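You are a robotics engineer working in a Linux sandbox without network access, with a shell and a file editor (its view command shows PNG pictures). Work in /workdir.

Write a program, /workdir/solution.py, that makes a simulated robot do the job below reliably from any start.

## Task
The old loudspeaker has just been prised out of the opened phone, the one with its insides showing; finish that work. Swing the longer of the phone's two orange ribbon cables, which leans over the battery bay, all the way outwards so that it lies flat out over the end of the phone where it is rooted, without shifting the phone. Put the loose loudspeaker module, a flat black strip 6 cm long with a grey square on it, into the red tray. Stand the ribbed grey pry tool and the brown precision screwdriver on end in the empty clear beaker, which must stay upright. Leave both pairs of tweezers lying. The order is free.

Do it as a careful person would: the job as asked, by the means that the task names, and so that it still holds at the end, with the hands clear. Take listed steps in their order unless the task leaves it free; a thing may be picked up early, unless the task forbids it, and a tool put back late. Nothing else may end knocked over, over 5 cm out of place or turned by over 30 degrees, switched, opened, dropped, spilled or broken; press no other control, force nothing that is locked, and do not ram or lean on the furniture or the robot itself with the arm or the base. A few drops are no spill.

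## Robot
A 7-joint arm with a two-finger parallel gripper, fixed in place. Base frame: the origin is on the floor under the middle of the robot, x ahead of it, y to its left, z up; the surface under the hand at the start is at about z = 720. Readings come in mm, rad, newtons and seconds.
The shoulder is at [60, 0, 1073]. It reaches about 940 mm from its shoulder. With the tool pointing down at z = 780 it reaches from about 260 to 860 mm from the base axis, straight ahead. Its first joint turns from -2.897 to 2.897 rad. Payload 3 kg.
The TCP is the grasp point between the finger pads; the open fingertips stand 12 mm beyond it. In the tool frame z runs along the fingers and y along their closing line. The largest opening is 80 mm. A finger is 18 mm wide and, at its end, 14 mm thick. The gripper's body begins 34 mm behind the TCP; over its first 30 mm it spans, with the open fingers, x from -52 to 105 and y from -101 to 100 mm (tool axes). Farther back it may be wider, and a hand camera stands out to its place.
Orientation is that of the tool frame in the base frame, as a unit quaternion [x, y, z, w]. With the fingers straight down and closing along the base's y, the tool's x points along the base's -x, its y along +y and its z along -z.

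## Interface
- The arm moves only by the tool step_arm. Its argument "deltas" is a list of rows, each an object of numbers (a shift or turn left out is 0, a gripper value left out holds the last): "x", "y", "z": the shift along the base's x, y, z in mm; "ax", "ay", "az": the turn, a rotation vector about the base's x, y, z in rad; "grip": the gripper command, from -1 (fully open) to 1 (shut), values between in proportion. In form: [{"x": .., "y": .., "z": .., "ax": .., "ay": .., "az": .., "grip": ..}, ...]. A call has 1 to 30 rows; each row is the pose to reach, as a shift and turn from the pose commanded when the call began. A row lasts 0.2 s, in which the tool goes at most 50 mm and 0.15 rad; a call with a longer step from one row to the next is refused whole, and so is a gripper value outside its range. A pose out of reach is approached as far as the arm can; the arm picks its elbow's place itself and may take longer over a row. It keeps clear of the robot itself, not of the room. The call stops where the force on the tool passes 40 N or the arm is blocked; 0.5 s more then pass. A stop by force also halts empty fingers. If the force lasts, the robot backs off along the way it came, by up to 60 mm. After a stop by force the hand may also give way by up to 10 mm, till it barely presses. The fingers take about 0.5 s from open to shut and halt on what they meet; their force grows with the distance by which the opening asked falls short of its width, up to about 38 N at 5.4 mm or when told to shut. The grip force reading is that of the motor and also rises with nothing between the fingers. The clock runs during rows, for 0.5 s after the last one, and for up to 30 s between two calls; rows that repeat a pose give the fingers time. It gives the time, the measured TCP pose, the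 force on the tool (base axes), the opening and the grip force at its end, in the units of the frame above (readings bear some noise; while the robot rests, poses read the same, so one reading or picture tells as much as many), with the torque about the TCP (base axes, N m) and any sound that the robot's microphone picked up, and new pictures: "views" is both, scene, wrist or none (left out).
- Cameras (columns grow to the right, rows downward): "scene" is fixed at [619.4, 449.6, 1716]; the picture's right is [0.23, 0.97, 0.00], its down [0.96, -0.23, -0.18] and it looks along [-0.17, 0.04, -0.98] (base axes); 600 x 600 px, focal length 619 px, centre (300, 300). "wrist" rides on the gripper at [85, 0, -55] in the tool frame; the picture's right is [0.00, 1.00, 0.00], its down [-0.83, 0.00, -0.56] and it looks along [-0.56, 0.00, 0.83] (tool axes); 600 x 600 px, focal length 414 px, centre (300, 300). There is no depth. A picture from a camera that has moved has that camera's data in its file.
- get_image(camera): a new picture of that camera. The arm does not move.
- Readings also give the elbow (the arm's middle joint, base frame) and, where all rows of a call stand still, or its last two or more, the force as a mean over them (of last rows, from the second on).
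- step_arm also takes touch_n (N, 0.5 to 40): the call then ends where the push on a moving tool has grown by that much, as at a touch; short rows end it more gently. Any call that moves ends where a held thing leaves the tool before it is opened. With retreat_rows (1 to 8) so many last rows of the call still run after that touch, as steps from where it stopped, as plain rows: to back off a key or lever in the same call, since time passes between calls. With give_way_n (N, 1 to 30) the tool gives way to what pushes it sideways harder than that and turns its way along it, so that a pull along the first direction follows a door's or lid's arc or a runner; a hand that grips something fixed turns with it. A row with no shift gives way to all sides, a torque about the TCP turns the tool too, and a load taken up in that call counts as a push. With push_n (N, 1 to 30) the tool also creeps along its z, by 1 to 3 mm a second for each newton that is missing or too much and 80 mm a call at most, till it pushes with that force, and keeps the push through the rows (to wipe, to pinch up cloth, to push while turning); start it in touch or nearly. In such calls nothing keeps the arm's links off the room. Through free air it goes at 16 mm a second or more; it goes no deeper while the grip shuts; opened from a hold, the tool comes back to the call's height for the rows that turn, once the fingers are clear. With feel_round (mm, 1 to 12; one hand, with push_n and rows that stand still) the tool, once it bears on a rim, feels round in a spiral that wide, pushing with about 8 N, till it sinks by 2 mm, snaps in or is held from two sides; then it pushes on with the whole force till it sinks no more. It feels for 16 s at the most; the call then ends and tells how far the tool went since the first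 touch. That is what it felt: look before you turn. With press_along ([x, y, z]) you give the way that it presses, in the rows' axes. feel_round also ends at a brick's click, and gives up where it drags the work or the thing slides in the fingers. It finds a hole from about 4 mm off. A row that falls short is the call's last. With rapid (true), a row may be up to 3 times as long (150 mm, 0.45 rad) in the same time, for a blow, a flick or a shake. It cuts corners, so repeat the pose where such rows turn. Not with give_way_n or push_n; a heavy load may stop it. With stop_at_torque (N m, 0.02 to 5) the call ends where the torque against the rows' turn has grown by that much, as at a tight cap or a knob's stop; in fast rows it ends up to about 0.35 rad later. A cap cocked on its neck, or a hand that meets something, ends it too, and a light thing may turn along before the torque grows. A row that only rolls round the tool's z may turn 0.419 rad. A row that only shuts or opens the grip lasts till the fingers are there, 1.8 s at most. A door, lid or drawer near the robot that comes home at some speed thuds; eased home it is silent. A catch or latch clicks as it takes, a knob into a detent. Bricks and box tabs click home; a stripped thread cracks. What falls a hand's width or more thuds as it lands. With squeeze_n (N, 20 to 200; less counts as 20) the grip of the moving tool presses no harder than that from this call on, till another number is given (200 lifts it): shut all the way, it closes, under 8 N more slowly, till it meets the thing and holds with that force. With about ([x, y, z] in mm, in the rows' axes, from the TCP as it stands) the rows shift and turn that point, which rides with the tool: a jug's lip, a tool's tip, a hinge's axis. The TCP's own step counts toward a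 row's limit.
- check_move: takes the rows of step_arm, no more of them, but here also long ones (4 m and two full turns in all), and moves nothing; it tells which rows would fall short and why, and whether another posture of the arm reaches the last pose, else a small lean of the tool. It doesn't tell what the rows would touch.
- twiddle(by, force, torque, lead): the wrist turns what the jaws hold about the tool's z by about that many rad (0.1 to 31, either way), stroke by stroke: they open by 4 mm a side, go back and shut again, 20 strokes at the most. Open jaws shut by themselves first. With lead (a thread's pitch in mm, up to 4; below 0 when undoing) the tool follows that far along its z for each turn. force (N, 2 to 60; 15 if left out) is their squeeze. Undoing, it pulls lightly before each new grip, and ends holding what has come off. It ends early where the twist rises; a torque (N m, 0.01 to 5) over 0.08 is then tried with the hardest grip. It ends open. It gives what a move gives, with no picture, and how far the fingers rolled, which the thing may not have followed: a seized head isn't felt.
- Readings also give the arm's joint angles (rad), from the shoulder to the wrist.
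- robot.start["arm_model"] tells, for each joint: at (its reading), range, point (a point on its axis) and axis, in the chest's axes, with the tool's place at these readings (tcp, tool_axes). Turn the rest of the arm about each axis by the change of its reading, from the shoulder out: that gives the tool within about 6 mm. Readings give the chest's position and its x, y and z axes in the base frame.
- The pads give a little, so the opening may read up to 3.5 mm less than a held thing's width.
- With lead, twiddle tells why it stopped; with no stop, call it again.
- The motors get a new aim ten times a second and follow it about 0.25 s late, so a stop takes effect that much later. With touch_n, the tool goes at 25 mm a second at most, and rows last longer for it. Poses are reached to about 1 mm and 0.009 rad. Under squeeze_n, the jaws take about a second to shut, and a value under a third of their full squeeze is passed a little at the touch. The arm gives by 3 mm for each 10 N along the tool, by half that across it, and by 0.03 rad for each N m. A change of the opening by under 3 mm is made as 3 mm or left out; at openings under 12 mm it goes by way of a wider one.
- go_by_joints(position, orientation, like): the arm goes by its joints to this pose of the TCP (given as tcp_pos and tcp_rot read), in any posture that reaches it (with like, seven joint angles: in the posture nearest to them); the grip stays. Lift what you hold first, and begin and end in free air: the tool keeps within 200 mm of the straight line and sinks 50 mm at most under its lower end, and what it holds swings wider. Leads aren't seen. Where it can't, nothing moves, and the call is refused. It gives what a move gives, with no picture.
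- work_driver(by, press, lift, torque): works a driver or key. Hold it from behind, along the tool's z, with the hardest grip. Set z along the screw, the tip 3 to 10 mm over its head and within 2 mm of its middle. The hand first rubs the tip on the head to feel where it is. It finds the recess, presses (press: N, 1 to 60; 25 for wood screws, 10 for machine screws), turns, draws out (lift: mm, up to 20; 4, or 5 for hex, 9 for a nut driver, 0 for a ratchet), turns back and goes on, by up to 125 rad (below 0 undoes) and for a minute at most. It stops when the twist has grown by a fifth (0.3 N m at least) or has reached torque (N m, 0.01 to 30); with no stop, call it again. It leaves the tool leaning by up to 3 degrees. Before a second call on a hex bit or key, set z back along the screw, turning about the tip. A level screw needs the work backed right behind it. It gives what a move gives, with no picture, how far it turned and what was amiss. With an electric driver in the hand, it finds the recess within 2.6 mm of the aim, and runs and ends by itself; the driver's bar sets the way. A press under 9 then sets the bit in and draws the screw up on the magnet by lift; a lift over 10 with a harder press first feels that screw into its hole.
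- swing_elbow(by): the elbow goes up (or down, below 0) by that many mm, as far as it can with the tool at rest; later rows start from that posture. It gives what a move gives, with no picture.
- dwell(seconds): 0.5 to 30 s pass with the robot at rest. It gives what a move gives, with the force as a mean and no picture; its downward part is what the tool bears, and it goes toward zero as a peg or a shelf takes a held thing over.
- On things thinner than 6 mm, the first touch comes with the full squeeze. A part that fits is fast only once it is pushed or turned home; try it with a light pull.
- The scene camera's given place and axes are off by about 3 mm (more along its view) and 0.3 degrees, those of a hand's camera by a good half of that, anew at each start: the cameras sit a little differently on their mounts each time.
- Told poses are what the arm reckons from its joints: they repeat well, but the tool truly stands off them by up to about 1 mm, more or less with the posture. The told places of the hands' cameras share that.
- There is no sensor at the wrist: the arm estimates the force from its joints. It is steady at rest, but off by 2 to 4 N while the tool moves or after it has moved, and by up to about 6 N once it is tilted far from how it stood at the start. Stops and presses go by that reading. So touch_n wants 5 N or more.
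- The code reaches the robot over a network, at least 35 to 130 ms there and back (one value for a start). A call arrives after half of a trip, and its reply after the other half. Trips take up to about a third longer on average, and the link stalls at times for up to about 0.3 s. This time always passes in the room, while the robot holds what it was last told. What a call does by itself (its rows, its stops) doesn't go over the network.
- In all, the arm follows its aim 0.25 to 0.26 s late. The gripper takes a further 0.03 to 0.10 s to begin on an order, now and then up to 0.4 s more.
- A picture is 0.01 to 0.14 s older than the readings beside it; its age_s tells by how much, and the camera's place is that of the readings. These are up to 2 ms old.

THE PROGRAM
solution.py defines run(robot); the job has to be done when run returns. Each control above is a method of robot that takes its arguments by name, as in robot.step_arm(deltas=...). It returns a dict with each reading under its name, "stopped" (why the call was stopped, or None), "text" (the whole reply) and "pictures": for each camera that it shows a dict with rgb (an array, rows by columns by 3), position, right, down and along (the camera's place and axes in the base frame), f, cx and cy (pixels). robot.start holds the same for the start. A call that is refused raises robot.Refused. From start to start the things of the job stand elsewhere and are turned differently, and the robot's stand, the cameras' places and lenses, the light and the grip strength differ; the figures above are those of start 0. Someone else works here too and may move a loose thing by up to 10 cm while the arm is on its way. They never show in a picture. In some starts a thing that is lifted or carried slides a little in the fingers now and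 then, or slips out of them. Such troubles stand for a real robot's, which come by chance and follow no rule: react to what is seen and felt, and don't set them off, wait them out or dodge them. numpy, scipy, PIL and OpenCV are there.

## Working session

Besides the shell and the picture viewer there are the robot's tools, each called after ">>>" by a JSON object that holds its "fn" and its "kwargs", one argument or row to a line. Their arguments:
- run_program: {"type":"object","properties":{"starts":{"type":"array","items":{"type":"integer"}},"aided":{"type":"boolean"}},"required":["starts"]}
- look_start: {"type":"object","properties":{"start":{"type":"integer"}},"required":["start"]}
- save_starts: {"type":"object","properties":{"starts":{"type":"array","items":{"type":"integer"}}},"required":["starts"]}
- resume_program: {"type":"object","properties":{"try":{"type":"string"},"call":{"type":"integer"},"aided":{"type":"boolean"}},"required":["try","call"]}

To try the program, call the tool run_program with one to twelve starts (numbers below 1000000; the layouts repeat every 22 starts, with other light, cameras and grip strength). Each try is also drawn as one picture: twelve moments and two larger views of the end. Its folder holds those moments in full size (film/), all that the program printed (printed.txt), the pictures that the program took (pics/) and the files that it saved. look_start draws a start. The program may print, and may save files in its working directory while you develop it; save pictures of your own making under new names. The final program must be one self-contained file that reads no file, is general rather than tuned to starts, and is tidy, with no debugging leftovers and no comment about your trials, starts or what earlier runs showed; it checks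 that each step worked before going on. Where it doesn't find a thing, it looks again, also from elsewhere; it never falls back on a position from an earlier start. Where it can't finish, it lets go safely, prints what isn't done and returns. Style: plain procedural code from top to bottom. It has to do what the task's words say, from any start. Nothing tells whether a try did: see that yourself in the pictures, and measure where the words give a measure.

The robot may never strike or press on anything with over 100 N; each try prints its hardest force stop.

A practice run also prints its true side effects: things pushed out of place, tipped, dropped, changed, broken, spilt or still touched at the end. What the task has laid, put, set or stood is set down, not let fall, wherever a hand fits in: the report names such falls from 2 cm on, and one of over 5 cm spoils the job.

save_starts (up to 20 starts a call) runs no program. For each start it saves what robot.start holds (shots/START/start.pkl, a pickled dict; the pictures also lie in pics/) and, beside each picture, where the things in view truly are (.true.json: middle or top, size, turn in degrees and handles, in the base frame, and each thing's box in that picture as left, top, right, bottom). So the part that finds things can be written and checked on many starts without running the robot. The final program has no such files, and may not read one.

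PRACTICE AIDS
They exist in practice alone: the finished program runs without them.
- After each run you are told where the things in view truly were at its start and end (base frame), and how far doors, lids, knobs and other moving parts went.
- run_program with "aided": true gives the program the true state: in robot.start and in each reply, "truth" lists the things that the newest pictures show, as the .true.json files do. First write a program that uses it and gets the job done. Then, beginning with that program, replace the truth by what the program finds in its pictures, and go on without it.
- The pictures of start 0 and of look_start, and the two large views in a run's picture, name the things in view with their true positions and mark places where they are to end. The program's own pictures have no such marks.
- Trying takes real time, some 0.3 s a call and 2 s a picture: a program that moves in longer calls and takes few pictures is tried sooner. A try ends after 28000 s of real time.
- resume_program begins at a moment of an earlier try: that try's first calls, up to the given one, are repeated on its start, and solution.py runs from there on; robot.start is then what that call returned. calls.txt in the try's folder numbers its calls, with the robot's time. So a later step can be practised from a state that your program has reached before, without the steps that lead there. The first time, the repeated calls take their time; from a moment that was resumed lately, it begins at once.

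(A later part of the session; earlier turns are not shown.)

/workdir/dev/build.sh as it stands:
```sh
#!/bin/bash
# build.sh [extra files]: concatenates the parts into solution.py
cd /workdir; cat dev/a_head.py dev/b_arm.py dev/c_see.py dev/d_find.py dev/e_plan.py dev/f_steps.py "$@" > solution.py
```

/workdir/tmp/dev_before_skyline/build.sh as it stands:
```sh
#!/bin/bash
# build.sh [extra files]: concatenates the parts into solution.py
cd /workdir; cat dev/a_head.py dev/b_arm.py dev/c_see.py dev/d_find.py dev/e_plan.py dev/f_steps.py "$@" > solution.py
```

```bash
cd /workdir && cat dev/c_see.py dev/d_find.py
```

```text
# ---------------------------------------------------------------- pictures

def project(view, points):
    """Columns and rows at which the view shows points."""
    offset = points - view.position
    depth = np.maximum(offset @ view.along, 1e-3)
    return (view.cx - 0.5 + view.f * (offset @ view.right) / depth,
            view.cy - 0.5 + view.f * (offset @ view.down) / depth)


def blur(image, sigma):
    return cv2.GaussianBlur(image.astype(np.float32), (0, 0), sigma)


def read_picture(job, picture, camera):
    """A picture as colours relative to the wood, with a fourth layer that is 0 where the hand is in the way."""
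    view = SimpleNamespace(camera=camera, **{key: np.asarray(picture[key], float)
                                             for key in ("position", "right", "down", "along", "f", "cx", "cy")})
    logs = np.log(picture["rgb"].astype(np.float32) + 12)
    colours = np.dstack([logs[..., 1], logs[..., 0] - logs[..., 1], logs[..., 2] - logs[..., 1]])
    light, red, blue = np.moveaxis(blur(colours, 1.2), 2, 0)
    wood = (light > 4.2) & (red > -0.08) & (red < 0.33) & (blue > -0.75) & (blue < -0.17)
    colours -= np.median(colours[wood], 0) if wood.sum() > 2000 else np.float32([5.2, 0.12, -0.38])
    small = cv2.resize(np.dstack([colours[..., 0] * wood, wood]).astype(np.float32), None, fx=0.2, fy=0.2,
                       interpolation=cv2.INTER_AREA)
    small = blur(small, 7)
    colours[..., 0] -= cv2.resize(small[..., 0] / (small[..., 1] + 0.01), wood.shape[::-1])
    free = np.ones(wood.shape, np.uint8)
    if camera == "wrist":
        view.position = job.place + job.frame @ job.camera_at
        finger = FINGER + [0, job.opening / 2, 0]
        for part in (finger, finger * [1, -1, 1], job.load):
            if len(part):
                outline = np.clip(np.column_stack(project(view, job.place + part @ job.frame.T)), -3000, 3000)
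                cv2.fillConvexPoly(free, cv2.convexHull(outline.astype(np.int32)), 0)
        free = cv2.erode(free, np.ones((25, 25), np.uint8))
    view.layers = np.dstack([colours * free[..., None], free]).astype(np.float32)
    return view


def take(job, camera):
    return read_picture(job, job.robot.get_image(camera=camera)["pictures"][camera], camera)


def sample(view, points, layers=None):
    """The view's layers at a table of points."""
    columns, rows = (np.clip(values, -9, 9999).astype(np.float32) for values in project(view, points))
    return cv2.remap(view.layers if layers is None else layers, columns, rows, cv2.INTER_LINEAR)


def camera_place(job, picture):
    """Where exactly the hand camera sits in the tool frame, judged by the edges of the black pads."""
    view = read_picture(job, picture, "wrist")
    light = blur(np.log(picture["rgb"].mean(2) + 12), 1.0)
    errors = np.array(list(product(np.arange(-7, 7.1, 0.5), repeat=3)))
    shades = []
    for margin in (0.6, -0.6):
        back, tip, root = PAD_FACE[0] + margin, PAD_FACE[1] + margin, PAD_FACE[2] - margin
        rim = np.vstack([np.linspace((9, back, -3), (9, back, 9), 12), np.linspace((9, 1, tip), (9, 8, tip), 6),
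                         np.linspace((9, 4, root), (9, 8, root), 4)]) + [0, job.opening / 2, 0]
        rim = np.vstack([rim, rim * [1, -1, 1]])
        shades.append(sample(view, job.place + (rim - errors[:, None]) @ job.frame.T, light))
    scores = np.minimum(shades[0] - shades[1], 0.8).mean(1)
    return job.camera_at + errors[scores > 0.96 * scores.max()].mean(0)


def grid(centre, half, scale):
    """A square table of points on the table, its rows along y and its columns along x."""
    ticks = np.arange(-round(half / scale), round(half / scale) + 1) * scale
    x, y = np.meshgrid(centre[0] + ticks, centre[1] + ticks)
    return np.dstack([x, y, np.full(x.shape, TABLE)])


def is_red(layers):
    return (layers[..., 1] > 0.3) & (layers[..., 2] > 0.1)


def is_clutter(layers):
    """Where something other than wood shows; glare and light shadows count as wood."""
    light, red, blue = layers[..., 0], layers[..., 1], layers[..., 2]
    return (light < -0.55) | (np.abs(red) > 0.2) | (blue < -0.35) | (blue > 0.22 + np.clip(light, 0, 0.12))


def outline(shape):
    """From and to along the shape, from and to across it."""
    bounds = np.array([patch[:4] for patch in shape.patches], float)
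    return bounds[:, 0].min(), bounds[:, 1].max(), bounds[:, 2].min(), bounds[:, 3].max()


def stencil(view, shape, u, v, scale):
    """At a table of the shape's own coordinates: how it looks on wood, the weight and the number of the part."""
    margin = 1.5 * shape.scale + 2.5
    paint, weight = np.zeros(u.shape + (3,)), np.zeros(u.shape)
    start, end = outline(shape)[:2]
    parts = np.select([u < start, u > end], [0, 1], 2 + (u > 0) + 2 * (v > 0))
    for number, (u0, u1, v0, v1, colour) in enumerate(shape.patches):
        along, across = np.minimum(u - u0, u1 - u), np.minimum(v - v0, v1 - v)
        cover = np.clip(along / scale + 0.5, 0, 1) * np.clip(across / scale + 0.5, 0, 1)
        paint += cover[..., None] * (colour - paint)
        weight = np.maximum(weight, np.clip((np.minimum(along, across) + margin) / scale, 0, 1))
        parts[cover >= 0.5] = 6 + number
    softness = 0.7 * (view.position[2] - TABLE) / view.f
    return blur(paint * EMPHASIS, max(0.3, softness / scale)), weight.astype(np.float32), parts


def colours_at(view, shape, points):
    """The colours that a shape is matched with at a table of points, and how well each is seen."""
    layers = sample(view, points + UP * shape.height)
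    if shape is TRAY:
        foot = sample(view, points + UP * 0.4 * shape.height)
        colours = (is_red(layers) & (is_red(foot) | (foot[..., 3] < 0.5)))[..., None] * RED
    else:
        colours = np.clip(layers[..., :3], [-1.3, -0.35, -0.2], [0.15, 0.3, 0.5])
        if shape is not PHONE:                    # the tray's floor counts as wood
            colours *= ~is_red(layers)[..., None]
        if shape is DRIVER:                       # steel tools beside it must not count against it
            colours *= ~((layers[..., :1] > -0.5) & (layers[..., 2:3] > 0.27))
    return (colours * EMPHASIS).astype(np.float32), 0.3 + 0.7 * layers[..., 3]


def guesses(view, shape, centre, half, count):
    """The places and headings within a square of the table at which the shape's stencil matches best."""
    own = grid((0, 0), np.hypot(*outline(shape)[1::2]) + 12, shape.scale)
    paint, weight, _ = stencil(view, shape, own[..., 0], own[..., 1], shape.scale)
    rim = len(weight) // 2
    points = grid(centre, half + rim * shape.scale, shape.scale)
    colours, seen = colours_at(view, shape, points)
    size = [fft.next_fast_len(len(points), True)] * 2
    spectra = fft.rfft2(np.stack([*np.moveaxis(colours, 2, 0), (colours ** 2).sum(2), seen]), size)
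    points = points[rim:-rim, rim:-rim]
    best, best_heading = np.zeros(points.shape[:2]), np.zeros(points.shape[:2])
    for heading in np.arange(0, 2 * np.pi, np.pi / 32):
        spin = cv2.getRotationMatrix2D((rim, rim), -np.degrees(heading), 1)
        turned, mask = (cv2.warpAffine(image, spin, weight.shape) for image in (paint, weight))
        kernel = np.stack([*np.moveaxis(turned, 2, 0), np.ones_like(mask), (turned ** 2).sum(2)]) * mask
        terms = spectra * fft.rfft2(kernel, size).conj()
        shared, total = fft.irfft2([terms[:3].sum(0), terms[3:].sum(0)], size)[:, :len(best), :len(best)]
        best_heading[shared > best * total] = heading
        best = np.maximum(best, shared / total)
    best *= blur(~is_clutter(sample(view, points)) | is_red(sample(view, points)), 45 / shape.scale) > 0.3
    found = []
    for _ in range(count):
        at = np.unravel_index(best.argmax(), best.shape)
        found.append(SimpleNamespace(place=points[at], heading=best_heading[at]))
        best[np.linalg.norm(points - points[at], axis=2) < 30] = 0
    return found


def refine(view, shape, guess):
    """The best match near a guess, with a score up to 1 that needs every part of the shape to look right."""
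    scale, (u0, u1, v0, v1) = shape.scale / 2.5, outline(shape)
    u, v = np.meshgrid(np.arange(u0 - 10, u1 + 10, scale), np.arange(v0 - 10, v1 + 10, scale))
    paint, weight, parts = stencil(view, shape, u, v, scale)
    own = np.dstack([u, v, 0 * u])

    def placed(change):
        return guess.place + [change[0], change[1], 0], guess.heading + change[2] / u1

    def shown(change):
        place, heading = placed(change)
        return colours_at(view, shape, place + own @ turn(UP * heading).T)

    def likeness(change):
        colours, seen = shown(change)
        total = (weight * ((colours ** 2).sum(2) + seen * (paint ** 2).sum(2))).sum()
        return 2 * (weight * (colours * paint).sum(2)).sum() / total

    simplex = np.vstack([np.zeros(3), shape.scale * np.eye(3)])
    change = optimize.minimize(lambda values: -likeness(values), simplex[0], method="Nelder-Mead",
                               options=dict(initial_simplex=simplex, xatol=0.15, maxfev=150)).x
    colours, seen = shown(change)
    masks = [mask for mask in ((parts == k) & (weight > 0.5) & (seen > 0.9) for k in range(parts.max() + 1)) if mask.any()]
    pattern = 0.0
    if len(masks) > 0.6 * parts.max():
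        got, wanted = (np.array([image[mask].mean(0) for mask in masks]) for image in (colours, paint))
        got, wanted = got - got.mean(0), wanted - wanted.mean(0)
        pattern = max(0.0, 2 * (got * wanted).sum() / (got ** 2 + wanted ** 2).sum())
    place, heading = placed(change)
    return SimpleNamespace(place=place, heading=heading, score=likeness(change) * pattern ** 2)


def profile(shape, spacing):
    """Places along a round tool, with its radius and colour there."""
    u = np.arange(*outline(shape)[:2], spacing)
    radius, paint = np.zeros(len(u)), np.zeros((len(u), 3))
    for u0, u1, _, v1, colour in shape.patches:
        radius[(u >= u0) & (u < u1)], paint[(u >= u0) & (u < u1)] = v1, colour
    return u, radius, paint * EMPHASIS


def soundness(view, shape, thing):
    """From 0 to 1: whether each long part of a round tool shows, with its own colour and between two edges."""
    marks, hidden = [1.0], 0
    for u0, u1, _, radius, colour in shape.patches:
        if u1 - u0 < 10 or radius < 3:
            continue
        across = np.arange(-radius - 4, radius + 4.1, 0.25)
        own = np.stack(np.broadcast_arrays(np.linspace(u0 + 3, u1 - 3, 24)[:, None], across, shape.middle), -1)
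        cuts = sample(view, thing.place + own @ turn(UP * thing.heading).T)
        cuts = cuts[(cuts[..., 3] > 0.99).all(1), :, :3]
        if len(cuts) < 8:
            hidden += 1
            continue
        cut = np.median(cuts, 0)
        miss = np.median(cut[np.abs(across) < radius / 2], 0) - colour
        steps = np.linalg.norm((cut[6:] - cut[:-6]) * EMPHASIS, axis=1)
        marks += [2 - np.linalg.norm((miss - (0.15, 0, 0)) / (0.6, 0.054, 0.096)),
                  10 * min(steps[:24].max(), steps[-24:].max()) - 0.5]
    return max(0.0, min(*marks, 0.75 ** hidden))


def trace(view, shape, thing):
    """A round tool's place and heading, made exact by its two long edges and by the bands around it."""
    u, radius, paint = profile(shape, 0.5)

    def slopes(place, heading, ticks, rise, sigma, order):
        own = np.stack(np.broadcast_arrays(*ticks, shape.middle + rise), -1)
        layers = sample(view, place + own @ turn(UP * heading).T)
        seen = ndimage.minimum_filter(layers[..., 3], 9)[..., None] > 0.99
        return ndimage.gaussian_filter(layers[..., :3] * EMPHASIS, sigma + (0,), order + (0,)) * seen

    across = slopes(thing.place, thing.heading, (u[:, None], np.arange(-80, 81) / 4), 0.0, (4, 1.5), (0, 1))
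    edges = np.sqrt(np.linalg.norm(across, axis=2))
    lines = np.array(list(product(np.arange(-7, 7.1, 0.25), np.arange(-0.1, 0.101, 0.004))))
    axes = lines[:, :1] + lines[:, 1:] * u
    left, right = (edges[np.arange(len(u)), np.rint(80 + 4 * (axes + side)).astype(int).clip(0, 160)]
                   for side in (radius, -radius))
    offset, slope = lines[np.sqrt(left * right).sum(1).argmax()]
    place, heading = thing.place + offset * level(thing.heading + np.pi / 2), thing.heading + slope
    shifts = np.arange(-8, 8.1, 0.25)
    bands = slopes(place, heading, (u[:, None] + shifts, 0.0), 0.9 * radius[:, None], (2, 0), (1, 0))
    wanted = ndimage.gaussian_filter1d(paint, 2, axis=0, order=1)
    shift = shifts[(bands * wanted[:, None]).sum((0, 2)).argmax()]
    return SimpleNamespace(place=place + shift * level(heading), heading=heading, score=thing.score)


def search(view, shape, centre, half, count=1):
    """The likeliest places for a thing within a square of the table, best first."""
    if shape is BEAKER:
        return search_beaker(view, centre, half, count)
    found = []
    for guess in guesses(view, shape, centre, half, 1 if shape is TRAY else 4 + int(half / 60)):
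        both_ways = [refine(view, shape, guess)]
        if shape is PRY:
            both_ways.append(refine(view, shape, SimpleNamespace(place=guess.place - 23 * level(guess.heading),
                                                                 heading=guess.heading + np.pi)))
        thing = max(both_ways, key=lambda thing: thing.score)
        if shape in TOOLS and view.camera == "wrist":         # close by, the tweezers can be told from the tools
            thing = trace(view, shape, thing)
            thing.score *= max(soundness(view, shape, thing), 0.2)
        found.append(thing)
    found.sort(key=lambda thing: -thing.score)
    return [thing for k, thing in enumerate(found)
            if all(np.linalg.norm(thing.place - better.place) > 30 for better in found[:k])][:count]


def beaker_scores(view, places, gap):
    """How well the faint edges of the beaker's foot and rim show, for each of the places."""
    ring = np.column_stack([np.cos(np.arange(48) * np.pi / 24), np.sin(np.arange(48) * np.pi / 24), np.zeros(48)])
    eye = view.position
    smooth = blur(view.layers, max(0.6, 0.4 * gap * view.f / (eye[2] - TABLE)))
    light = np.where(is_clutter(smooth) | (smooth[..., 3] < 0.99), np.nan, smooth[..., 0]).astype(np.float32)
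    shades, tints = [], []
    for side in (-gap, gap):
        offsets = np.vstack([ring * (BEAKER_FOOT + side), ring * (BEAKER_RADIUS + 0.8 * side) + UP * BEAKER_HEIGHT])
        points = places[:, None] + offsets
        rays = (points - eye)[..., :2] / (eye[2] - points[..., 2:])
        spans = [np.linalg.norm(eye[:2] + rays * (eye[2] - TABLE - share * BEAKER_HEIGHT) - places[:, None, :2], axis=2)
                 - BEAKER_FOOT - share * (BEAKER_RADIUS - BEAKER_FOOT) for share in (0, 0.25, 0.5, 0.75, 1)]
        tints.append((np.min(spans, 0) < 0) & (np.max(spans, 0) > 0))
        shades.append(np.where(sample(view, points)[..., 3] > 0.99, sample(view, points, light), np.nan))
    expected = tints[1].astype(float) - tints[0]
    step = np.nan_to_num(np.clip((shades[0] - shades[1]) / 0.08, -1, 1))
    return (expected * step).sum(1) / np.maximum(np.abs(expected).sum(1), 48)


def search_beaker(view, centre, half, count=1):
    """The likeliest places for the beaker, best first."""
    points = grid(centre, half, 3.5)
    layers = sample(view, points)
    places = points[blur(~is_clutter(layers) * layers[..., 3], 7) > 0.4]
    if not len(places):
        return [SimpleNamespace(place=np.array(centre), heading=0.0, score=0.0)]
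    scores = np.hstack([beaker_scores(view, places[k:k + 5000], 3.0) for k in range(0, len(places), 5000)])
    nudges = np.array([(a, b, 0) for a, b in product(np.arange(-3, 3.1, 0.5), repeat=2)])
    found = []
    for _ in range(count):
        guess = places[scores.argmax()]
        fine = beaker_scores(view, guess + nudges, 2.5)
        close = fine >= fine.max() - 0.03
        found.append(SimpleNamespace(place=guess + nudges[close].mean(0), heading=0.0, score=fine.max()))
        scores[np.linalg.norm(places - guess, axis=1) < 50] = -1
    return sorted(found, key=lambda beaker: -beaker.score)


def walls_show(view, beaker):
    """From beside the beaker: how clearly both its walls show about where they should be, up to 1."""
    places = grid(beaker.place, 8, 0.5).reshape(-1, 1, 3)
    heights = np.arange(12, BEAKER_HEIGHT - 2, 2.0)[:, None]
    radii = np.interp(heights, (0, BEAKER_HEIGHT), (BEAKER_FOOT, BEAKER_RADIUS))
    x, y, _ = np.moveaxis(view.position - places, 2, 0)
    smooth = blur(view.layers, 1.5)
    scores = []
    for side in (-1, 1):
        angle = np.arctan2(y, x) + side * np.arccos(np.minimum(BEAKER_RADIUS / np.hypot(x, y), 1))
        outward = np.dstack([np.cos(angle), np.sin(angle), 0 * angle])
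        inner, outer = (sample(view, places + outward * (radii + gap) + UP * heights, smooth) for gap in (-1.2, 1.2))
        seen = (inner[..., 3] > 0.99) & (outer[..., 3] > 0.99) & (outer[..., 0] > -0.7)
        step = np.clip((outer[..., 0] - inner[..., 0]) / 0.06, -1, 1)
        scores.append((step * seen).sum(1) / np.maximum(seen.sum(1), 15))
    return np.minimum(*scores).max()


def standing(view, shape, beaker):
    """The best match for a tool on end in the beaker: points along its axis, and how clearly it shows."""
    u, radius, paint = profile(shape, 4.0)
    feet = grid(beaker.place, 35, 5.0).reshape(-1, 3)
    feet = feet[np.linalg.norm(feet - beaker.place, axis=1) < 34] + BEAKER_FLOOR * UP
    rests = np.array([beaker.place + reach * level(angle) + 108 * UP
                      for reach, angle in product((26, 33), np.arange(0, 2 * np.pi, 0.07))])
    ways = (rests[:, None] - feet).reshape(-1, 1, 3)
    ways /= np.linalg.norm(ways, axis=2, keepdims=True)
    axes = np.tile(feet, (len(rests), 1))[:, None] + ways * (outline(shape)[1] - u[:, None])
    sights = (axes - view.position) / np.linalg.norm(axes - view.position, axis=2, keepdims=True)
    sides = np.cross(ways, sights)
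    sideways = np.linalg.norm(sides, axis=2, keepdims=True) + 1e-6
    smooth = blur(view.layers[..., :3] * EMPHASIS, 1.5)
    middle = sample(view, axes, smooth)
    fitting = np.exp(-((middle - paint - TINT * EMPHASIS) ** 2 * [0.7, 3, 5]).sum(2))
    left, right = (np.linalg.norm(sample(view, axes + sides / sideways * way * 0.6 * radius[:, None], smooth)
                                  - sample(view, axes + sides / sideways * way * (radius[:, None] + 2), smooth), axis=2)
                   for way in (1, -1))
    evidence = fitting * np.minimum(np.minimum(left, right) / 0.4, 1) * np.minimum(sideways[..., 0] / 0.3, 1)
    scores = evidence[:, radius > 3].mean(1)
    return SimpleNamespace(axis=axes[scores.argmax()], score=scores.max())


# ---------------------------------------------------------------- finding things

def look(job, target, height, facing=None):
    """Takes a picture of the target with the hand camera; False if the arm can't get there."""
    pose = look_from(job, target, height, facing)
    if pose:
        travel(job, *pose)
        job.view = take(job, "wrist")
    return bool(pose)


def inspect(job, shape, target):
    """Looks down on the target with the hand camera; the thing, if it shows near there."""
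    target = np.array([target[0], target[1], TABLE])
    for _ in range(2):
        if not look(job, target, 360 if shape is TRAY else 250):
            return None
        thing = search(job.view, shape, target, 130)[0]
        miss = np.linalg.norm(thing.place - target)
        if thing.score < 0.6 * shape.least or miss < 45:
            break
        target = thing.place
    return thing if thing.score >= shape.least * (0.8 if miss < 6 else 1) else None


def places_to_look(job, shape, hint):
    """Where the thing should be, then where the scene camera suggests, then all over the bench."""
    if hint is not None:
        yield hint
    for guess in search(job.scene, shape, job.middle, BENCH, 5):
        if guess.score > 0.15:
            yield guess.place
    spots = grid(job.middle, BENCH, 20.0)
    wood = blur(~is_clutter(sample(job.scene, spots)), 3) > 0.35
    spots = spots[wood & (np.linalg.norm((spots - job.shoulder)[..., :2], axis=2) < 820)]
    while len(spots):
        near = np.linalg.norm(spots[:, None] - spots, axis=2) < 150
        best = near.sum(1).argmax()
        if near[best].sum() < 20:
            return
        yield spots[best]
        spots = spots[~near[best]]


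def locate(job, shape, hint=None):
    for target in places_to_look(job, shape, hint):
        thing = inspect(job, shape, target)
        if thing:
            if shape is not TRAY and outside(TRAY, job.tray, thing.place) < 0:
                thing.place = thing.place + TRAY_FLOOR * UP
            return thing
    raise RuntimeError(f"the {shape.name} is nowhere to be seen")


def own_coordinates(thing, points):
    return (points - thing.place) @ turn(UP * thing.heading)


def outside(shape, thing, points):
    """How far points lie outside the thing's outline, seen from above."""
    u0, u1, v0, v1 = outline(shape)
    own = own_coordinates(thing, points)
    return np.maximum(np.maximum(u0 - own[..., 0], own[..., 0] - u1), np.maximum(v0 - own[..., 1], own[..., 1] - v1))


def chart(mask, points):
    """A map of the distance from the marked ones among a grid's points."""
    scale = points[0, 1, 0] - points[0, 0, 0]
    field = ndimage.distance_transform_edt(~mask) - ndimage.distance_transform_edt(mask)
    return SimpleNamespace(corner=points[0, 0, :2], scale=scale, field=scale * field if mask.any() else field + 999)


def distance_on(plan, points):
    cells = np.rint((points[..., :2] - plan.corner) / plan.scale).astype(int).clip(0, len(plan.field) - 1)
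    return plan.field[cells[..., 1], cells[..., 0]]


def chart_bulky(job):
    """Whatever is broader than a phone, or out of sight, is taken to stand high, except past a bare edge of the bench."""
    points = grid(job.middle, BENCH + 100, 2.5)

    def grown(mask, by):
        return chart(mask, points).field < by

    levels = []
    unknown = (outside(TRAY, job.tray, points) > 15) & (outside(PHONE, job.phone, points) > 15)
    for height in (BULKY_HEIGHT / 2, BULKY_HEIGHT):
        layers = sample(job.scene, points + height * UP)
        mask = (is_clutter(layers) | (layers[..., 3] < 0.9)) & unknown
        mask = grown(grown(blur(mask, 0.8) > 0.45, 15), -15)
        holes = ndimage.label(~mask)[0]
        levels.append(mask | (np.bincount(holes.ravel())[holes] < 800))
    mask = levels[0] & levels[1]
    pieces = ndimage.label(~mask)[0]
    bench = pieces == 1 + np.bincount(pieces.ravel())[1:].argmax()
    hull = cv2.fillConvexPoly(np.zeros(mask.shape, np.uint8), cv2.convexHull(np.argwhere(bench)[:, ::-1].astype(np.int32)), 1)
    past_edge = chart(bench, points).field < np.clip(chart(hull > 0, points).field, 0, 200) + 15
    mask &= ~(past_edge & (layers[..., 3] > 0.9) & ~grown(hull > 0, -15))
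    return chart(grown(grown(mask, -25), 27) & grown(grown(mask, -44), 75), points)


def chart_flat(job, shape, thing):
    """Everything that lies about the thing, from the hand camera where it has a good view."""
    points = grid(thing.place, 390, 1.5)
    near, far = sample(job.view, points + 3 * UP), sample(job.scene, points + 3 * UP)
    close = (near[..., 3] > 0.99) & (np.linalg.norm((points - job.view.position)[..., :2], axis=2) < 240)
    layers = np.where(close[..., None], near, far)
    mask = blur(is_clutter(layers) | (layers[..., 3] < 0.99), 0.8) > 0.45
    light = blur(job.view.layers[..., 0], 0.7)
    specks = cv2.morphologyEx(light, cv2.MORPH_BLACKHAT, np.ones((27, 27), np.uint8)) > 0.56
    specks = sample(job.view, points + UP, cv2.dilate(specks.astype(np.float32), np.ones((5, 5), np.uint8))) > 0.5
    away = (outside(shape, thing, points) > 4) & (outside(TRAY, job.tray, points) > 0)
    return chart((mask | ndimage.binary_dilation(specks & close & ~mask & away)) & away, points)


def survey(job):
    """Draws the arm back and charts the beaker, the tray and whatever else stands high."""
    outward = bearing(job.middle - job.shoulder)
    travel(job, job.shoulder + 330 * level(outward) - 60 * UP, hand_axes(outward))
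    job.scene = take(job, "scene")
    job.scene.position = job.scene.position + job.scene_shift
    job.tray = search(job.scene, TRAY, job.middle, BENCH)[0]
    seen = search(job.scene, BEAKER, job.middle, BENCH)[0]
    if job.beaker is None or np.linalg.norm(seen.place - job.beaker.place) > 6:
        job.beaker = locate(job, BEAKER, seen.place)
        shift = job.beaker.place - seen.place
        if np.linalg.norm(shift) < 16:            # the scene camera sits a little off its told place
            job.scene_shift = job.scene_shift + shift
            job.scene.position = job.scene.position + shift
            job.tray.place = job.tray.place + shift
    if job.tray.score < TRAY.least:
        job.tray = locate(job, TRAY)
    job.phone = search(job.scene, PHONE, job.middle, BENCH)[0]
    job.bulky = chart_bulky(job)
```

```bash
cd /workdir && cat dev/e_plan.py dev/f_steps.py
```

```text
# ---------------------------------------------------------------- choosing poses

def gaps(job, points):
    """How far points are from the beaker, the tray, bulky things, those if very tall, and flat things."""
    height = points[..., 2] - TABLE
    radius = np.linalg.norm((points - job.beaker.place)[..., :2], axis=-1)
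    wall = np.interp(height, (0, BEAKER_HEIGHT), (BEAKER_FOOT, BEAKER_RADIUS)) - 2
    bulky = distance_on(job.bulky, points)
    sideways = (np.maximum(radius - BEAKER_RADIUS, wall - radius), np.abs(outside(TRAY, job.tray, points) + 4) - 4,
                bulky, bulky, distance_on(job.flat, points))
    tops = (BEAKER_HEIGHT, TRAY_HEIGHT, BULKY_HEIGHT, 160, 9)
    return np.stack([np.where((side > 0) & (height > top), np.hypot(side, height - top), np.maximum(side, height - top))
                     for side, top in zip(sideways, tops)], -1)


def crowding(least_gaps):
    """The cost of coming that near to each kind of thing."""
    return (np.maximum(0, [10, 8, 7, 0, 2] - least_gaps) ** 2 * [0.15, 0.12, 0.08, 0.0002, 0.15]).sum(-1)


def cheapest(job, options, load_margin=0.0):
    """Of options with poses, an opening and a cost, the best that the arm reaches with hand, load and forearm clear.

    Places that were tried before cost more, so that a step that failed is done differently the next time.
    """
    repeats = (np.linalg.norm(np.array([option.poses[0][0] for option in options])[:, None] - job.tried, axis=2) < 7).sum(1)
    for option, count in zip(options, repeats):
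        option.cost += 2.0 * count
    options = sorted(options, key=lambda option: option.cost)
    best, best_cost = None, 15.0 + 2.0 * repeats.max()
    for first in range(0, len(options), 150):
        batch = [option for option in options[first:first + 150] if option.cost < best_cost]
        if not batch:
            break
        places, frames = (np.array([[pose[k] for pose in option.poses] for option in batch]) for k in (0, 1))
        to_base = np.swapaxes(frames, 2, 3)
        hands = np.array([hand_shape(option.opening) for option in batch])
        least = gaps(job, places[:, :, None] + hands[:, None] @ to_base).min((1, 2))
        if len(job.load):
            least = np.minimum(least, gaps(job, places[:, :1, None] + job.load @ to_base[:, :1]).min((1, 2)) - load_margin)
        over_table = (places[:, :, None] + HAND_BODY @ to_base)[..., 2].min((1, 2)) - TABLE
        costs = [option.cost for option in batch] + crowding(least) + 0.3 * np.maximum(0, 8 - over_table) ** 2
        hopeful = np.flatnonzero(costs < best_cost)
        if not len(hopeful):
            continue
        joints, reached = postures(job, places[hopeful].reshape(-1, 3), frames[hopeful].reshape(-1, 3, 3))
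        elbow, wrist, flange = np.moveaxis(forward(job, joints)[2][:, (3, 5, 6)], 1, 0)
        arm = np.stack([flange] + [wrist + (elbow - wrist) * share for share in (0, 0.15, 0.3, 0.5)], 1)
        arm = (arm[:, :, None] + 65 * np.vstack([np.eye(3), -np.eye(3)])).reshape(len(hopeful), -1, 3)
        leaps = np.abs(np.diff(joints.reshape(len(hopeful), -1, 7), axis=1)).max((1, 2), initial=0)
        costs = (costs[hopeful] + crowding(gaps(job, arm).min(1) - [10, 10, 10, 10, 20])
                 + 99 * (~reached.reshape(len(hopeful), -1).all(1) | (leaps > 3.0)))
        if costs.min() < best_cost:
            best, best_cost = batch[hopeful[costs.argmin()]], costs.min()
            best.total, best.least = best_cost, least[hopeful[costs.argmin()]]
    check(best, "there is no room for the hand")
    job.tried = np.vstack([job.tried, best.poses[0][0]])
    return best


def carried(pose, thing, to):
    """The pose after moving along with a thing from one place and heading to another."""
    spin = turn(UP * (to.heading - thing.heading))
    return to.place + spin @ (pose[0] - thing.place), spin @ pose[1]


def grasp_pose(spot, frame, opening, height):
    """The pose with the fingertips on the table in which the pads meet a thing of that height at the spot."""
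    lowest = (hand_shape(opening)[:2 * len(FINGER)] @ frame[2]).min()
    pad = PAD @ frame.T
    miss = np.abs(pad[:, 2] - lowest - height)
    contact = pad[miss < miss.min() + 0.7].mean(0)
    return spot - [contact[0], contact[1], lowest], frame


def speaker_grasps(thing):
    """Ways to take the loudspeaker by its edges; only a nearly upright hand fits into the tray."""
    options = []
    for quarter, skew, lean in product(range(4), (0, -0.12, 0.12, -0.25, 0.25), np.arange(-0.87, 0.6, 0.087)):
        if quarter % 2 and skew:
            continue
        width, holds = (59.0, (0,)) if quarter % 2 else (SPEAKER.width, SPEAKER.holds)
        opening = width + 14 + 25 * abs(skew)
        frame = hand_axes(thing.heading + quarter * np.pi / 2 + skew, lean)
        place = grasp_pose(thing.place, frame, opening, SPEAKER.middle)[0]
        options += [SimpleNamespace(poses=[(place + hold * level(thing.heading), frame)], opening=opening, width=width,
                                    cost=0.03 * abs(hold) + 2 * abs(lean) + 4 * abs(skew) + quarter % 2,
                                    final=abs(lean) < 0.36) for hold in holds]
    return options


def tool_grasps(shape, thing, draw=0.0):
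    """Ways to take a tool, then drawing it back; only a slanting hold near its top can stand it in the beaker."""
    along = level(thing.heading)
    options = []
    for side, lean, roll in product((0, np.pi), np.arange(-0.87, 0.6, 0.087), np.arange(-5, 6) * 0.047):
        opening = shape.width + max(7.5, 13 - 50 * abs(roll))
        bite = shape.middle - (opening / 2 + 14) * abs(roll)
        if bite < 1.2:
            continue
        frame = hand_axes(thing.heading + side, lean, roll)
        place = grasp_pose(thing.place, frame, opening, shape.middle)[0]
        forwards = np.arcsin(frame[:, 2] @ along)
        for hold in shape.holds:
            final = hold <= shape.top and forwards > 0.5 and bite > 4
            cost = 0.4 * (shape.middle - bite) + (3 * abs(forwards - 0.76) + 0.05 * (hold - shape.holds[0]) if final
                                     else abs(lean) + 0.01 * abs(hold + 15))
            poses = [(place + hold * along, frame)]
            if draw:
                poses.append((place + (hold - draw) * along + (1 + 15 * abs(roll)) * UP,
                              hand_axes(thing.heading + side, lean, 1.6 * roll)))
            options.append(SimpleNamespace(poses=poses, opening=opening, width=shape.width, cost=cost, final=final))
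    return options


def grasps(job, shape, thing):
    """Ways to take a thing; the pry tool is drawn out from under whatever lies on its blade."""
    if shape is SPEAKER:
        return speaker_grasps(thing)
    blade = thing.place + np.outer((55, 65, 75), level(thing.heading))
    return tool_grasps(shape, thing, 24.0 if shape is PRY and distance_on(job.flat, blade).min() < 14 else 0.0)


def choose_drag(job, shape, thing):
    """Poses in which the shut fingers bear on the thing and draw it to where there is more room.

    A round tool is drawn lengthwise, and an edge of the fingertips has to cross it.
    """
    footprint = thing.place + block(*np.reshape(outline(shape), (2, 2)), (0, 0), 4) @ turn(UP * thing.heading).T
    shifts = []
    for angle in np.arange(0, 2 * np.pi, np.pi if shape in TOOLS else np.pi / 6):
        steps = np.outer(np.arange(15, 106, 15), level(thing.heading + angle))
        clear = np.cumprod((gaps(job, footprint + steps[:, None]).min(1) > (0, 0, -10, -99, -8)).all(1))
        shifts += [step for step in steps[clear > 0][1::2]]
    options = []
    for shift in shifts:
        end = thing.place + shift
        cost = (0.06 * max(0, 120 - gaps(job, end)[:3].min()) + 0.02 * max(0, np.linalg.norm((end - job.shoulder)[:2]) - 700)
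                + 0.3 * max(0, 10 - gaps(job, footprint + shift)[:, 4].min()))
        for skew, lean in product(np.arange(0, 2 * np.pi, np.pi / 12), (0, -0.25, 0.25, -0.5, 0.5, -0.75)):
            if shape is SPEAKER or not lean or abs(np.cos(skew)) > 0.45:
                frame = hand_axes(thing.heading + skew, lean)
                place = grasp_pose(thing.place + 2 * shape.middle * UP, frame, 0.0, 0.0)[0]
                options += [SimpleNamespace(poses=[(place + hold * level(thing.heading) + share * shift, frame)
                                                   for share in (0, 0.5, 1)], opening=0.0, place=end,
                                            cost=0.3 * cost + abs(lean) + 0.01 * abs(hold)) for hold in shape.presses]
    check(options, f"the {shape.name} is hemmed in")
    return cheapest(job, options)


def choose_free_spot(job, shape, thing, grasp):
    """A pose that lays the held thing on bare wood, where a final grasp has room."""
    spots = grid(thing.place, 330, 15.0).reshape(-1, 3)
    spots = spots[(distance_on(job.flat, spots) > 12) & (gaps(job, spots)[:, 0] > 40) & (outside(TRAY, job.tray, spots) > 40)]
    u0, u1, v0, v1 = outline(shape)
    footprint = block((u0, u1), (v0, v1), (0, 0), 5)
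    regrasp = min(grasps(job, shape, thing), key=lambda option: (not option.final, option.cost)).poses[0]
    options = []
    for twist in np.arange(-np.pi, np.pi, np.pi / 12):
        room = distance_on(job.flat, spots[:, None] + footprint @ turn(UP * (thing.heading + twist)).T).min(1)
        costs = 0.012 * np.maximum(0, 26 - room) ** 2 + 0.004 * np.linalg.norm(spots - thing.place, axis=1) + 0.3 * abs(twist)
        for k in np.flatnonzero(room > 4):
            to = SimpleNamespace(place=spots[k], heading=thing.heading + twist)
            options.append(SimpleNamespace(poses=[carried(grasp.poses[0], thing, to), carried(regrasp, thing, to)],
                                           opening=grasp.width + 14, cost=costs[k], place=to.place))
    check(options, "there is no free spot on the table")
    return cheapest(job, options)


def choose_spot_in_tray(job, thing, grasp):
    """A pose that lays the held loudspeaker on the tray's floor, best one that the hand can come to low over the rim."""
    options = []
    for along, across, twist in product((0, -25, 25, -55, 55), (0, -25, 25, -50, 50), np.arange(0, 2 * np.pi, np.pi / 12)):
        spot = job.tray.place + turn(UP * job.tray.heading) @ [along, across, TRAY_FLOOR]
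        place, frame = carried(grasp.poses[0], thing, SimpleNamespace(place=spot, heading=job.tray.heading + twist))
        cost = (0.006 * np.hypot(along, across) + 0.1 * np.linalg.norm(turn_between(job.frame, frame))
                + 0.015 * (raised(job, place, frame, low=True) - place)[2])
        for tilt in (0, 0.15, 0.3):
            tilted = turn(np.cross(level(bearing(spot - job.shoulder)), UP) * tilt) @ frame
            lowest = (np.vstack([job.load, hand_shape(grasp.width)]) @ tilted[2]).min()
            options.append(SimpleNamespace(poses=[(np.array([*place[:2], spot[2] - lowest]), tilted)], place=spot,
                                           opening=grasp.width + 12, cost=cost + 10 * tilt))
    return cheapest(job, options, load_margin=10.0)


def choose_spot_in_beaker(job, foot, down):
    """A pose that holds the tool on end in the beaker, leaning a little away from the hand.

    The tool's lower end and its direction are given in the tool frame.
    """
    taken = job.beaker.place + np.vstack([np.zeros((0, 3)), *job.stood.values()])
    across = UP - down[2] * down
    across /= np.linalg.norm(across)
    own = np.column_stack([down, across, np.cross(down, across)])
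    options = []
    for heading, tilt in product(np.arange(0, 2 * np.pi, np.pi / 12), (0.08, 0.16, 0.24)):
        ahead = level(heading)
        left = np.cross(UP, ahead)
        frame = turn(left * tilt) @ np.column_stack([-UP, ahead, -left]) @ own.T
        aside = np.linalg.norm(turn_between(job.frame, frame))
        for back, side, drop in product((4, 11, 18), (0, -15, 15) if len(taken) else (0,), (0, 4, 8, 11, 14, 17, 24)):
            spot = job.beaker.place - back * ahead + side * left + (BEAKER_FLOOR + drop) * UP
            shaft = spot + np.outer((0, 40, 80, 120), ahead * tilt)
            near = np.linalg.norm((taken[:, None] - shaft)[..., :2], axis=2).min(initial=99)
            cost = 0.4 * drop + 0.02 * back + 0.1 * aside + 0.03 * max(0, 17 - near) ** 2
            poses = [(at - frame @ foot, frame) for at in (spot, np.array([*spot[:2], CEILING + 20]))]
            options.append(SimpleNamespace(poses=poses, cost=cost, drop=drop, opening=20.0))
    return cheapest(job, options, load_margin=5.0)


def cable_point(phone, angle, radius):
    """A point of the straight cable when it stands at that angle from lying flat outwards."""
    own = np.stack([np.cos(angle), 0.15 + 0.12 * np.cos(angle), np.sin(angle)], -1) * np.expand_dims(radius, -1)
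    return phone.place + (HINGE + own) @ turn(UP * phone.heading).T


def sweep_pose(phone, degrees, radius, lean, roll, spin, last_spin):
    """The pose of the shut fingers at a point of the sweep. They start out slanting and end upright."""
    share = np.clip((150 - degrees) / 75, 0, 1)
    frame = (hand_axes(phone.heading + np.pi, -lean * (1 - share), roll * (1 - share))
             @ turn(UP * (spin + (last_spin - spin) * share)))
    return cable_point(phone, np.radians(degrees), radius) - 12 * frame[:, 2], frame


def choose_sweep(job, phone):
    """Poses that slip the fingertips under the cable's free end, swing it over and smooth it down."""
    arc = [(165, 102), (162, 89)] + [(a, np.interp(a, (0, 30, 90, 160), (46, 55, 72, 76))) for a in range(160, 0, -6)]
    arc.append((1, 46))
    options = []
    for lean, roll, spin, extra in product((0.7, 0.58, 0.46, 0.34), (0, -0.2, 0.2, -0.4, 0.4), (0, -0.4, 0.4, -0.8, 0.8),
                                           (0, -0.5, 0.5, -1.0, 1.0)):
        hand = lean, roll, spin, spin + extra
        options.append(SimpleNamespace(poses=[sweep_pose(phone, *arc[k], *hand) for k in (0, 2, 5, 9, 14, 22, -1)],
                                       cost=10 * (0.7 - lean) + 4 * abs(roll) + 2.5 * abs(spin) + 0.5 * abs(extra),
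                                       opening=0.0, hand=hand))
    hand = cheapest(job, options).hand
    return [sweep_pose(phone, *station, *hand) for station in arc]


# ---------------------------------------------------------------- the steps

def confirm(job, shape, thing):
    """The thing as the hand camera sees it from close by, which must be where it was."""
    job.view = take(job, "wrist")
    seen = refine(job.view, shape, thing)
    if shape in TOOLS:
        seen = trace(job.view, shape, seen)
    check(seen.score > 0.6 * shape.least and np.linalg.norm(seen.place - thing.place) < 7
          and abs(seen.heading - thing.heading) < 0.08, f"the {shape.name} is not where it was")
    return seen


def swing_cable(job, shape):
    job.phone = locate(job, shape, job.phone.place)
    job.flat = chart_flat(job, shape, job.phone)
    poses = choose_sweep(job, job.phone)
    travel(job, poses[0][0] + 60 * UP, poses[0][1], opening=0.0)
    confirm(job, shape, job.phone)
    check(move(job, *poses[0], pace=8.0), "the fingers did not get to the cable")
    way = path(poses, 8.0)
    check(follow(job, way[:-4]), "the fingers were stopped on their way round")
    follow(job, path(way[-5:], 1.5), touch_n=6)
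    move(job, job.place + 40 * UP, pace=10.0)


def cable_angle(job, shape):
    """The angle in degrees by which the long cable stands up from lying flat outwards.

    It is judged from the side, and from other sides if glare hides its colour.
    """
    angles, radii = np.meshgrid(np.arange(-14, 171, 1.0), np.arange(30, 86, 2.0), indexing="ij")
    for aside in (-1.57, 1.57, -2.2, 0.95):
        if look(job, cable_point(job.phone, 0.0, 30.0), 230, facing=job.phone.heading + aside):
            phone = search(job.view, shape, job.phone.place, 130)[0]
            layers = sample(job.view, cable_point(phone, np.radians(angles), radii))
            orange = ((layers[..., 1] > 0.2) & (layers[..., 2] < 0.05)).mean(1)
            if phone.score > 0.4 * shape.least and orange.max() > 0.6:
                job.phone = phone
                return angles[orange > orange.max() - 0.1, 0].mean()
    raise RuntimeError("the cable does not show stretched out")


def check_cable(job, shape):
    check(cable_angle(job, shape) < 7, "the cable does not lie flat")


def pick_up(job, shape, thing, grasp):
    """Takes the thing and lifts it a little; returns it and the grasp as they were just before."""
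    travel(job, grasp.poses[0][0] + 60 * UP, grasp.poses[0][1], grasp.opening)
    seen = confirm(job, shape, thing)
    grasp.poses = [carried(pose, thing, seen) for pose in grasp.poses]
    place, frame = grasp.poses[0]
    move(job, place + 60 * UP, frame)
    check(lower(job, place, 4.0) < min(2.5 + 4 * job.attempt, 13), "the fingers met something above the table")
    grip(job, 0.0)
    check(abs(job.opening - grasp.width + 1.0) < 4.5, f"the fingers did not close on the {shape.name}")
    if shape in TOOLS:                            # it may have been slid along between the open fingers
        view = take(job, "wrist")
        doubt(job, soundness(view, shape, trace(view, shape, seen)) > 0.3, seen.place, f"the {shape.name} has shifted")
    u0, u1, v0, v1 = outline(shape)
    body = block((u0, u1), (v0, v1), (0, 2 * shape.middle), 8) @ turn(UP * seen.heading).T
    job.load, job.width = (seen.place + body - job.place) @ job.frame, job.opening
    grasp.poses[0] = job.place, job.frame
    for place, frame in grasp.poses[1:]:
        check(move(job, place, frame, pace=4.0), f"the {shape.name} is caught")
    job.origin = job.place, job.frame
    move(job, job.place + 25 * UP, pace=6.0)
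    return seen


def let_go(job, opening):
    """Opens the fingers and lifts the hand straight off."""
    job.load, job.width = np.zeros((0, 3)), 0.0
    grip(job, opening)
    move(job, job.place + 30 * UP, pace=6.0)


def lay_down(job, place, frame):
    travel(job, place + 30 * UP, frame)
    check(lower(job, place, 8.0) < 8, "something is in the way where it was to be laid")
    move(job, job.place + 1.2 * UP)
    let_go(job, job.width + 13)


def fetch(job, shape):
    """Gets the thing into a final grasp, by way of a free spot on the table if it lies awkwardly."""
    for detour in (3.0, 7.0, 9.0):
        thing = locate(job, shape, job.hints.pop(shape.name, None))
        job.flat = chart_flat(job, shape, thing)
        options = grasps(job, shape, thing)
        for option in options:
            option.cost += 0 if option.final else detour
        grasp = cheapest(job, options)
        thing = pick_up(job, shape, thing, grasp)
        if grasp.final:
            return thing, grasp
        spot = choose_free_spot(job, shape, thing, grasp)
        lay_down(job, *spot.poses[0])
        job.hints[shape.name] = spot.place
    raise RuntimeError(f"no good hold on the {shape.name}")


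def stow_speaker(job, shape):
    job.tray = locate(job, TRAY, job.tray.place)
    job.set_down = False
    thing, grasp = fetch(job, shape)
    job.flat = NOTHING
    lay_down(job, *choose_spot_in_tray(job, thing, grasp).poses[0])
    job.set_down = True


def check_speaker(job, shape):
    check(job.set_down, f"the {shape.name} has not been set down")
    job.tray = locate(job, TRAY, job.tray.place)
    seen = search(job.view, shape, job.tray.place, 110)[0]
    check(seen.score > shape.least and outside(TRAY, job.tray, seen.place) < -10, f"the {shape.name} is not in the tray")


def stand_tool(job, shape):
    thing, grasp = fetch(job, shape)
    place, frame = grasp.poses[0]
    down = level(thing.heading) @ frame
    foot = (thing.place + shape.middle * UP - place) @ frame + outline(shape)[1] * down
    job.flat = NOTHING
    spot = choose_spot_in_beaker(job, foot, down)
    place, frame = spot.poses[0]
    travel(job, place + 45 * UP, frame)
    doubt(job, walls_show(take(job, "wrist"), job.beaker) > 0.3, job.beaker.place, "the beaker does not show around the tool")
    check(lower(job, place, 0.0 if spot.drop else 6.0) < 12, f"the {shape.name} does not go down into the beaker")
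    let_go(job, spot.opening)


def check_tool(job, shape):
    """Looks into the beaker, from above and if need be from three sides."""
    job.stood.pop(shape.name, None)
    job.beaker = locate(job, BEAKER, job.beaker.place)
    for facing in (None, np.pi, np.pi / 2, 0.0):
        if facing is None or look(job, job.beaker.place + 50 * UP, 220, facing=facing):
            seen = standing(job.view, shape, job.beaker)
            if seen.score > (0.45 if facing is None else 0.55):
                job.stood[shape.name] = seen.axis - job.beaker.place
                return
    raise RuntimeError(f"the {shape.name} does not stand in the beaker")


def put_back(job):
    lay_down(job, *job.origin)


def free_hand(job):
    """Sets down what is still held right where the hand is, and opens the fingers."""
    if job.width:
        job.width = 0.0
        lower(job, np.array([*job.place[:2], TABLE + 12]), 0.0)
    let_go(job, min(max(job.opening + 6, 22.0), 80.0))


def succeeds(job, action, *arguments):
    """Runs an action, and tells its trouble if there is any."""
    try:
        action(job, *arguments)
    except (RuntimeError, job.robot.Refused) as trouble:
        print(f"{action.__name__}: {trouble}")
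        return False
    return True


def accomplish(job, shape, step, verify):
    """Tries a step until its result is seen to hold."""
    for job.attempt in range(6):
        if succeeds(job, survey) and not succeeds(job, step, shape):
            if job.opening < job.width - 4:
                job.width = 0.0
            if not (job.width and succeeds(job, put_back)):
                succeeds(job, free_hand)
        if job.phone and succeeds(job, verify, shape):
            return True
    return False


def run(robot):
    model = {key: np.array(value, float) for key, value in robot.start["arm_model"].items()}
    chest = np.array(robot.start["chest position"], float)
    camera = robot.start["pictures"]["scene"]
    eye, sight = np.array(camera["position"], float), np.array(camera["along"], float)
    job = SimpleNamespace(robot=robot, model=model, chest=chest, shoulder=chest + model["point"][1],
                          middle=eye + sight * (TABLE - eye[2]) / sight[2], scene_shift=np.zeros(3),
                          camera_at=CAMERA_AT, beaker=None, phone=None, load=np.zeros((0, 3)), width=0.0,
                          hints={}, stood={}, tried=np.zeros((0, 3)), doubted=[], set_down=False)
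    note(job, robot.start)
    job.camera_at = camera_place(job, robot.start["pictures"]["wrist"])
    steps = (("lay the ribbon cable out flat", PHONE, swing_cable, check_cable),
             ("put the loudspeaker into the tray", SPEAKER, stow_speaker, check_speaker),
             ("stand the screwdriver in the beaker", DRIVER, stand_tool, check_tool),
             ("stand the pry tool in the beaker", PRY, stand_tool, check_tool))
    for _, shape, step, verify in steps:
        accomplish(job, shape, step, verify)
    undone = [title for title, shape, step, verify in steps
              if not (job.phone and succeeds(job, verify, shape) or accomplish(job, shape, step, verify))]
    move(job, raised(job, job.place, job.frame))
    print("Not done: " + "; ".join(undone) if undone else "All done.")
```

```bash
cd /workdir && cat dev/y_debug.py tmp/sum.sh; ls runs | tail -20
```

```text
# ---- development logging (never part of the final program)
import pickle as _pk, time as _tm, traceback as _tb
np.set_printoptions(precision=1, suppress=True, linewidth=200)
_log = open("log.txt", "w"); _J = [None]; _views = []
_NAMES = {"opened phone": "wide orange flat cable", "loudspeaker": "old loudspeaker module", "screwdriver": "precision screwdriver",
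          "pry tool": "ribbed pry tool", "beaker": "clear water beaker", "red tray": "red job tray"}
def _say(*a):
    print("%5.0f" % (_J[0].reply["clock"] if _J[0] else 0), *a, file=_log, flush=True)
def _wrap(name, after):
    f = globals()[name]
    def g(*a, **k):
        try:
            r = f(*a, **k)
        except RuntimeError as e:
            _say("  !", name, e); raise
        try: after(r, *a, **k)
        except Exception: _say(_tb.format_exc())
        return r
    globals()[name] = g
_note = note
def note(job, reply):
    _J[0] = job; _note(job, reply)
    if reply.get("stopped") and "as much as was asked" not in reply["stopped"]: _say("  STOP", reply["stopped"][:150], job.place, job.opening, reply["ft_force"])
_last = {}
def take(job, camera):
    r = job.robot.get_image(camera=camera); pic = r["pictures"][camera]
    job.truth = {t["name"]: t for t in r.get("truth") or []}
    for n in _NAMES.values():
        if n in job.truth:
            t = job.truth[n]; now = (t["centre"], t.get("yaw"), t.get("tilt"), t.get("now"))
            if n in _last and (np.abs(np.subtract(now[0], _last[n][0])).max() > 2.5): _say("    truth", n, now, t.get("foot_top_z"))
            if n not in _last or np.abs(np.subtract(now[0], _last[n][0])).max() > 2.5: _last[n] = now
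    view = read_picture(job, pic, camera)
    view.number = len(_views)
    _views.append(dict(camera=camera, pic=pic, truth=r.get("truth"), place=job.place, frame=job.frame, opening=job.opening, load=job.load, camera_at=job.camera_at, clock=job.reply["clock"]))
    return view
def _err(job, shape, thing):
    t = job.truth.get(_NAMES[shape.name])
    if not t or shape is PHONE: return ""
    c = np.array(t["centre"]) - (5 * level(np.radians(t["yaw"] + 180)) if shape is DRIVER else 0)
    return "err %s" % own_coordinates(thing, c)[:2]
def _search(r, view, shape, centre, half, count=1):
    _say("  search", shape.name, "v%d" % view.number, "scene" if half > 400 else "wrist", " ".join("%.2f" % t.score for t in r), r[0].place[:2], "%.0f" % np.degrees(r[0].heading), _err(_J[0], shape, r[0]))
_wrap("search", _search)
_wrap("confirm", lambda r, job, shape, thing: _say("  confirm", shape.name, "v%d %.2f" % (job.view.number, r.score), own_coordinates(thing, r.place)[:2], "%.3f" % (r.heading - thing.heading), _err(job, shape, r)))
_wrap("cheapest", lambda r, job, *a, **k: _say("  plan %.1f" % r.total, np.minimum(r.least, 99), "z", np.round(r.poses[0][1][:, 2] * 100).astype(int), "roll %.2f" % r.poses[0][1][2, 1], r.poses[0][0],
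      {k: np.round(np.array(v, float), 2).tolist() for k, v in vars(r).items() if k in ("final", "drop", "hand", "opening")}))
_wrap("lower", lambda r, job, place, beyond: _say("  lower %.1f" % r, "touch" if job.reply["stopped"] else "free", job.reply["ft_force"]))
_wrap("grip", lambda r, job, opening: _say("  grip", opening, "->", job.opening, job.reply["grasp_force"]))
_wrap("cable_angle", lambda r, job, shape: _say("  cable %.1f" % r, "v%d" % (len(_views) - 1), job.truth.get("wide orange flat cable", {}).get("now")))
_wrap("standing", lambda r, view, shape, beaker: _say("  standing", shape.name, "v%d %.2f" % (view.number, r.score), (r.axis[-1] - beaker.place)[:2], (r.axis[0] - beaker.place)[:2]))
_wrap("doubt", lambda r, job, ok, place, trouble: ok or _say("  doubt yields", trouble))
_sound = soundness
def soundness(view, shape, thing):
    r = _sound(view, shape, thing)
    if _J[0].opening < 14 and _J[0].place[2] < TABLE + 35: _say("  sound", shape.name, "v%d %.2f" % (view.number, r), _err(_J[0], shape, thing))
    return r
_wrap("walls_show", lambda r, view, beaker: _say("  walls v%d %.2f" % (view.number, r)))
def _route(r, job, place, frame):
    if job.width: _say("  route", *["%.0f" % ((p + job.load @ f.T)[:, 2].min() - TABLE) for p, f in r[0]])
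_wrap("route", _route)
for _n in ("survey", "swing_cable", "stow_speaker", "stand_tool", "put_back", "free_hand", "check_cable", "check_speaker", "check_tool"):
    _wrap(_n, lambda r, *a, _n=_n: _say(_n, "done", "cpu %.0f" % _tm.process_time()))
    globals()[_n].__name__ = _n
_run = run
def run(robot):
    g = robot.go_by_joints
    def gj(**k):
        _say("  go_by_joints", _J[0].joints, np.array(k["like"]), _J[0].place, np.array(k["position"])); return g(**k)
    try: robot.go_by_joints = gj
    except Exception: pass
    try: _run(robot)
    finally:
        for v in _views:
            v["pic"] = dict(v["pic"]); v["pic"]["png"] = cv2.imencode(".png", v["pic"].pop("rgb"))[1]
        _pk.dump(_views, open("views.pkl", "wb"))
#!/bin/bash
# sum.sh RUN : troubles and key numbers per start
cd /workdir/runs
for d in $(ls -d $1_start* | sort -V); do
  echo "== $d t=$(tail -1 $d/log.txt | awk '{print $1}') $(grep -c go_by $d/log.txt)gj low[$(grep ' lower' $d/log.txt | awk '{printf "%s ", $3}')] stand[$(grep ' standing' $d/log.txt | sed -E 's/.*standing (.).* v[0-9]+ ([0-9.]+).*/\1\2/' | tr '\n' ' ')] ceil[$(grep "  ceiling" $d/log.txt | awk '{printf "%s ", $3}')] walls[$(grep "  walls" $d/log.txt | awk '{printf "%s ", $4}')] snd[$(grep '  sound' $d/log.txt | sed -E 's/.* v[0-9]+ ([0-9.]+).*/\1/' | tr '\n' ' ')] cab[$(grep '  cable' $d/log.txt | awk '{printf "%s/%s ", $3,$5}')] $(grep -h -E 'All done|Not done' $d/printed.txt)"
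  grep -E "  ! |STOP|Error|DROP" $d/log.txt | grep -v "! check_\|! lower\|! confirm" | sed -E "s/stopped in row [0-9]+: //; s/; the commanded pose is now the measured one//" | cut -c1-130
done
017_start45
017_start46
017_start47
017_start48
017_start49
017_start50
017_start51
018_start40
019_start40
020_start40
021_start40
023_start40
024_start40
025_start40
026_start40
026_start41
026_start46
026_start51
027_start25
027_start40
```

```bash
cd /workdir && dev/build.sh dev/y_debug.py && python3 -c "import ast;ast.parse(open('solution.py').read())" && echo ok
```

```text
ok
```

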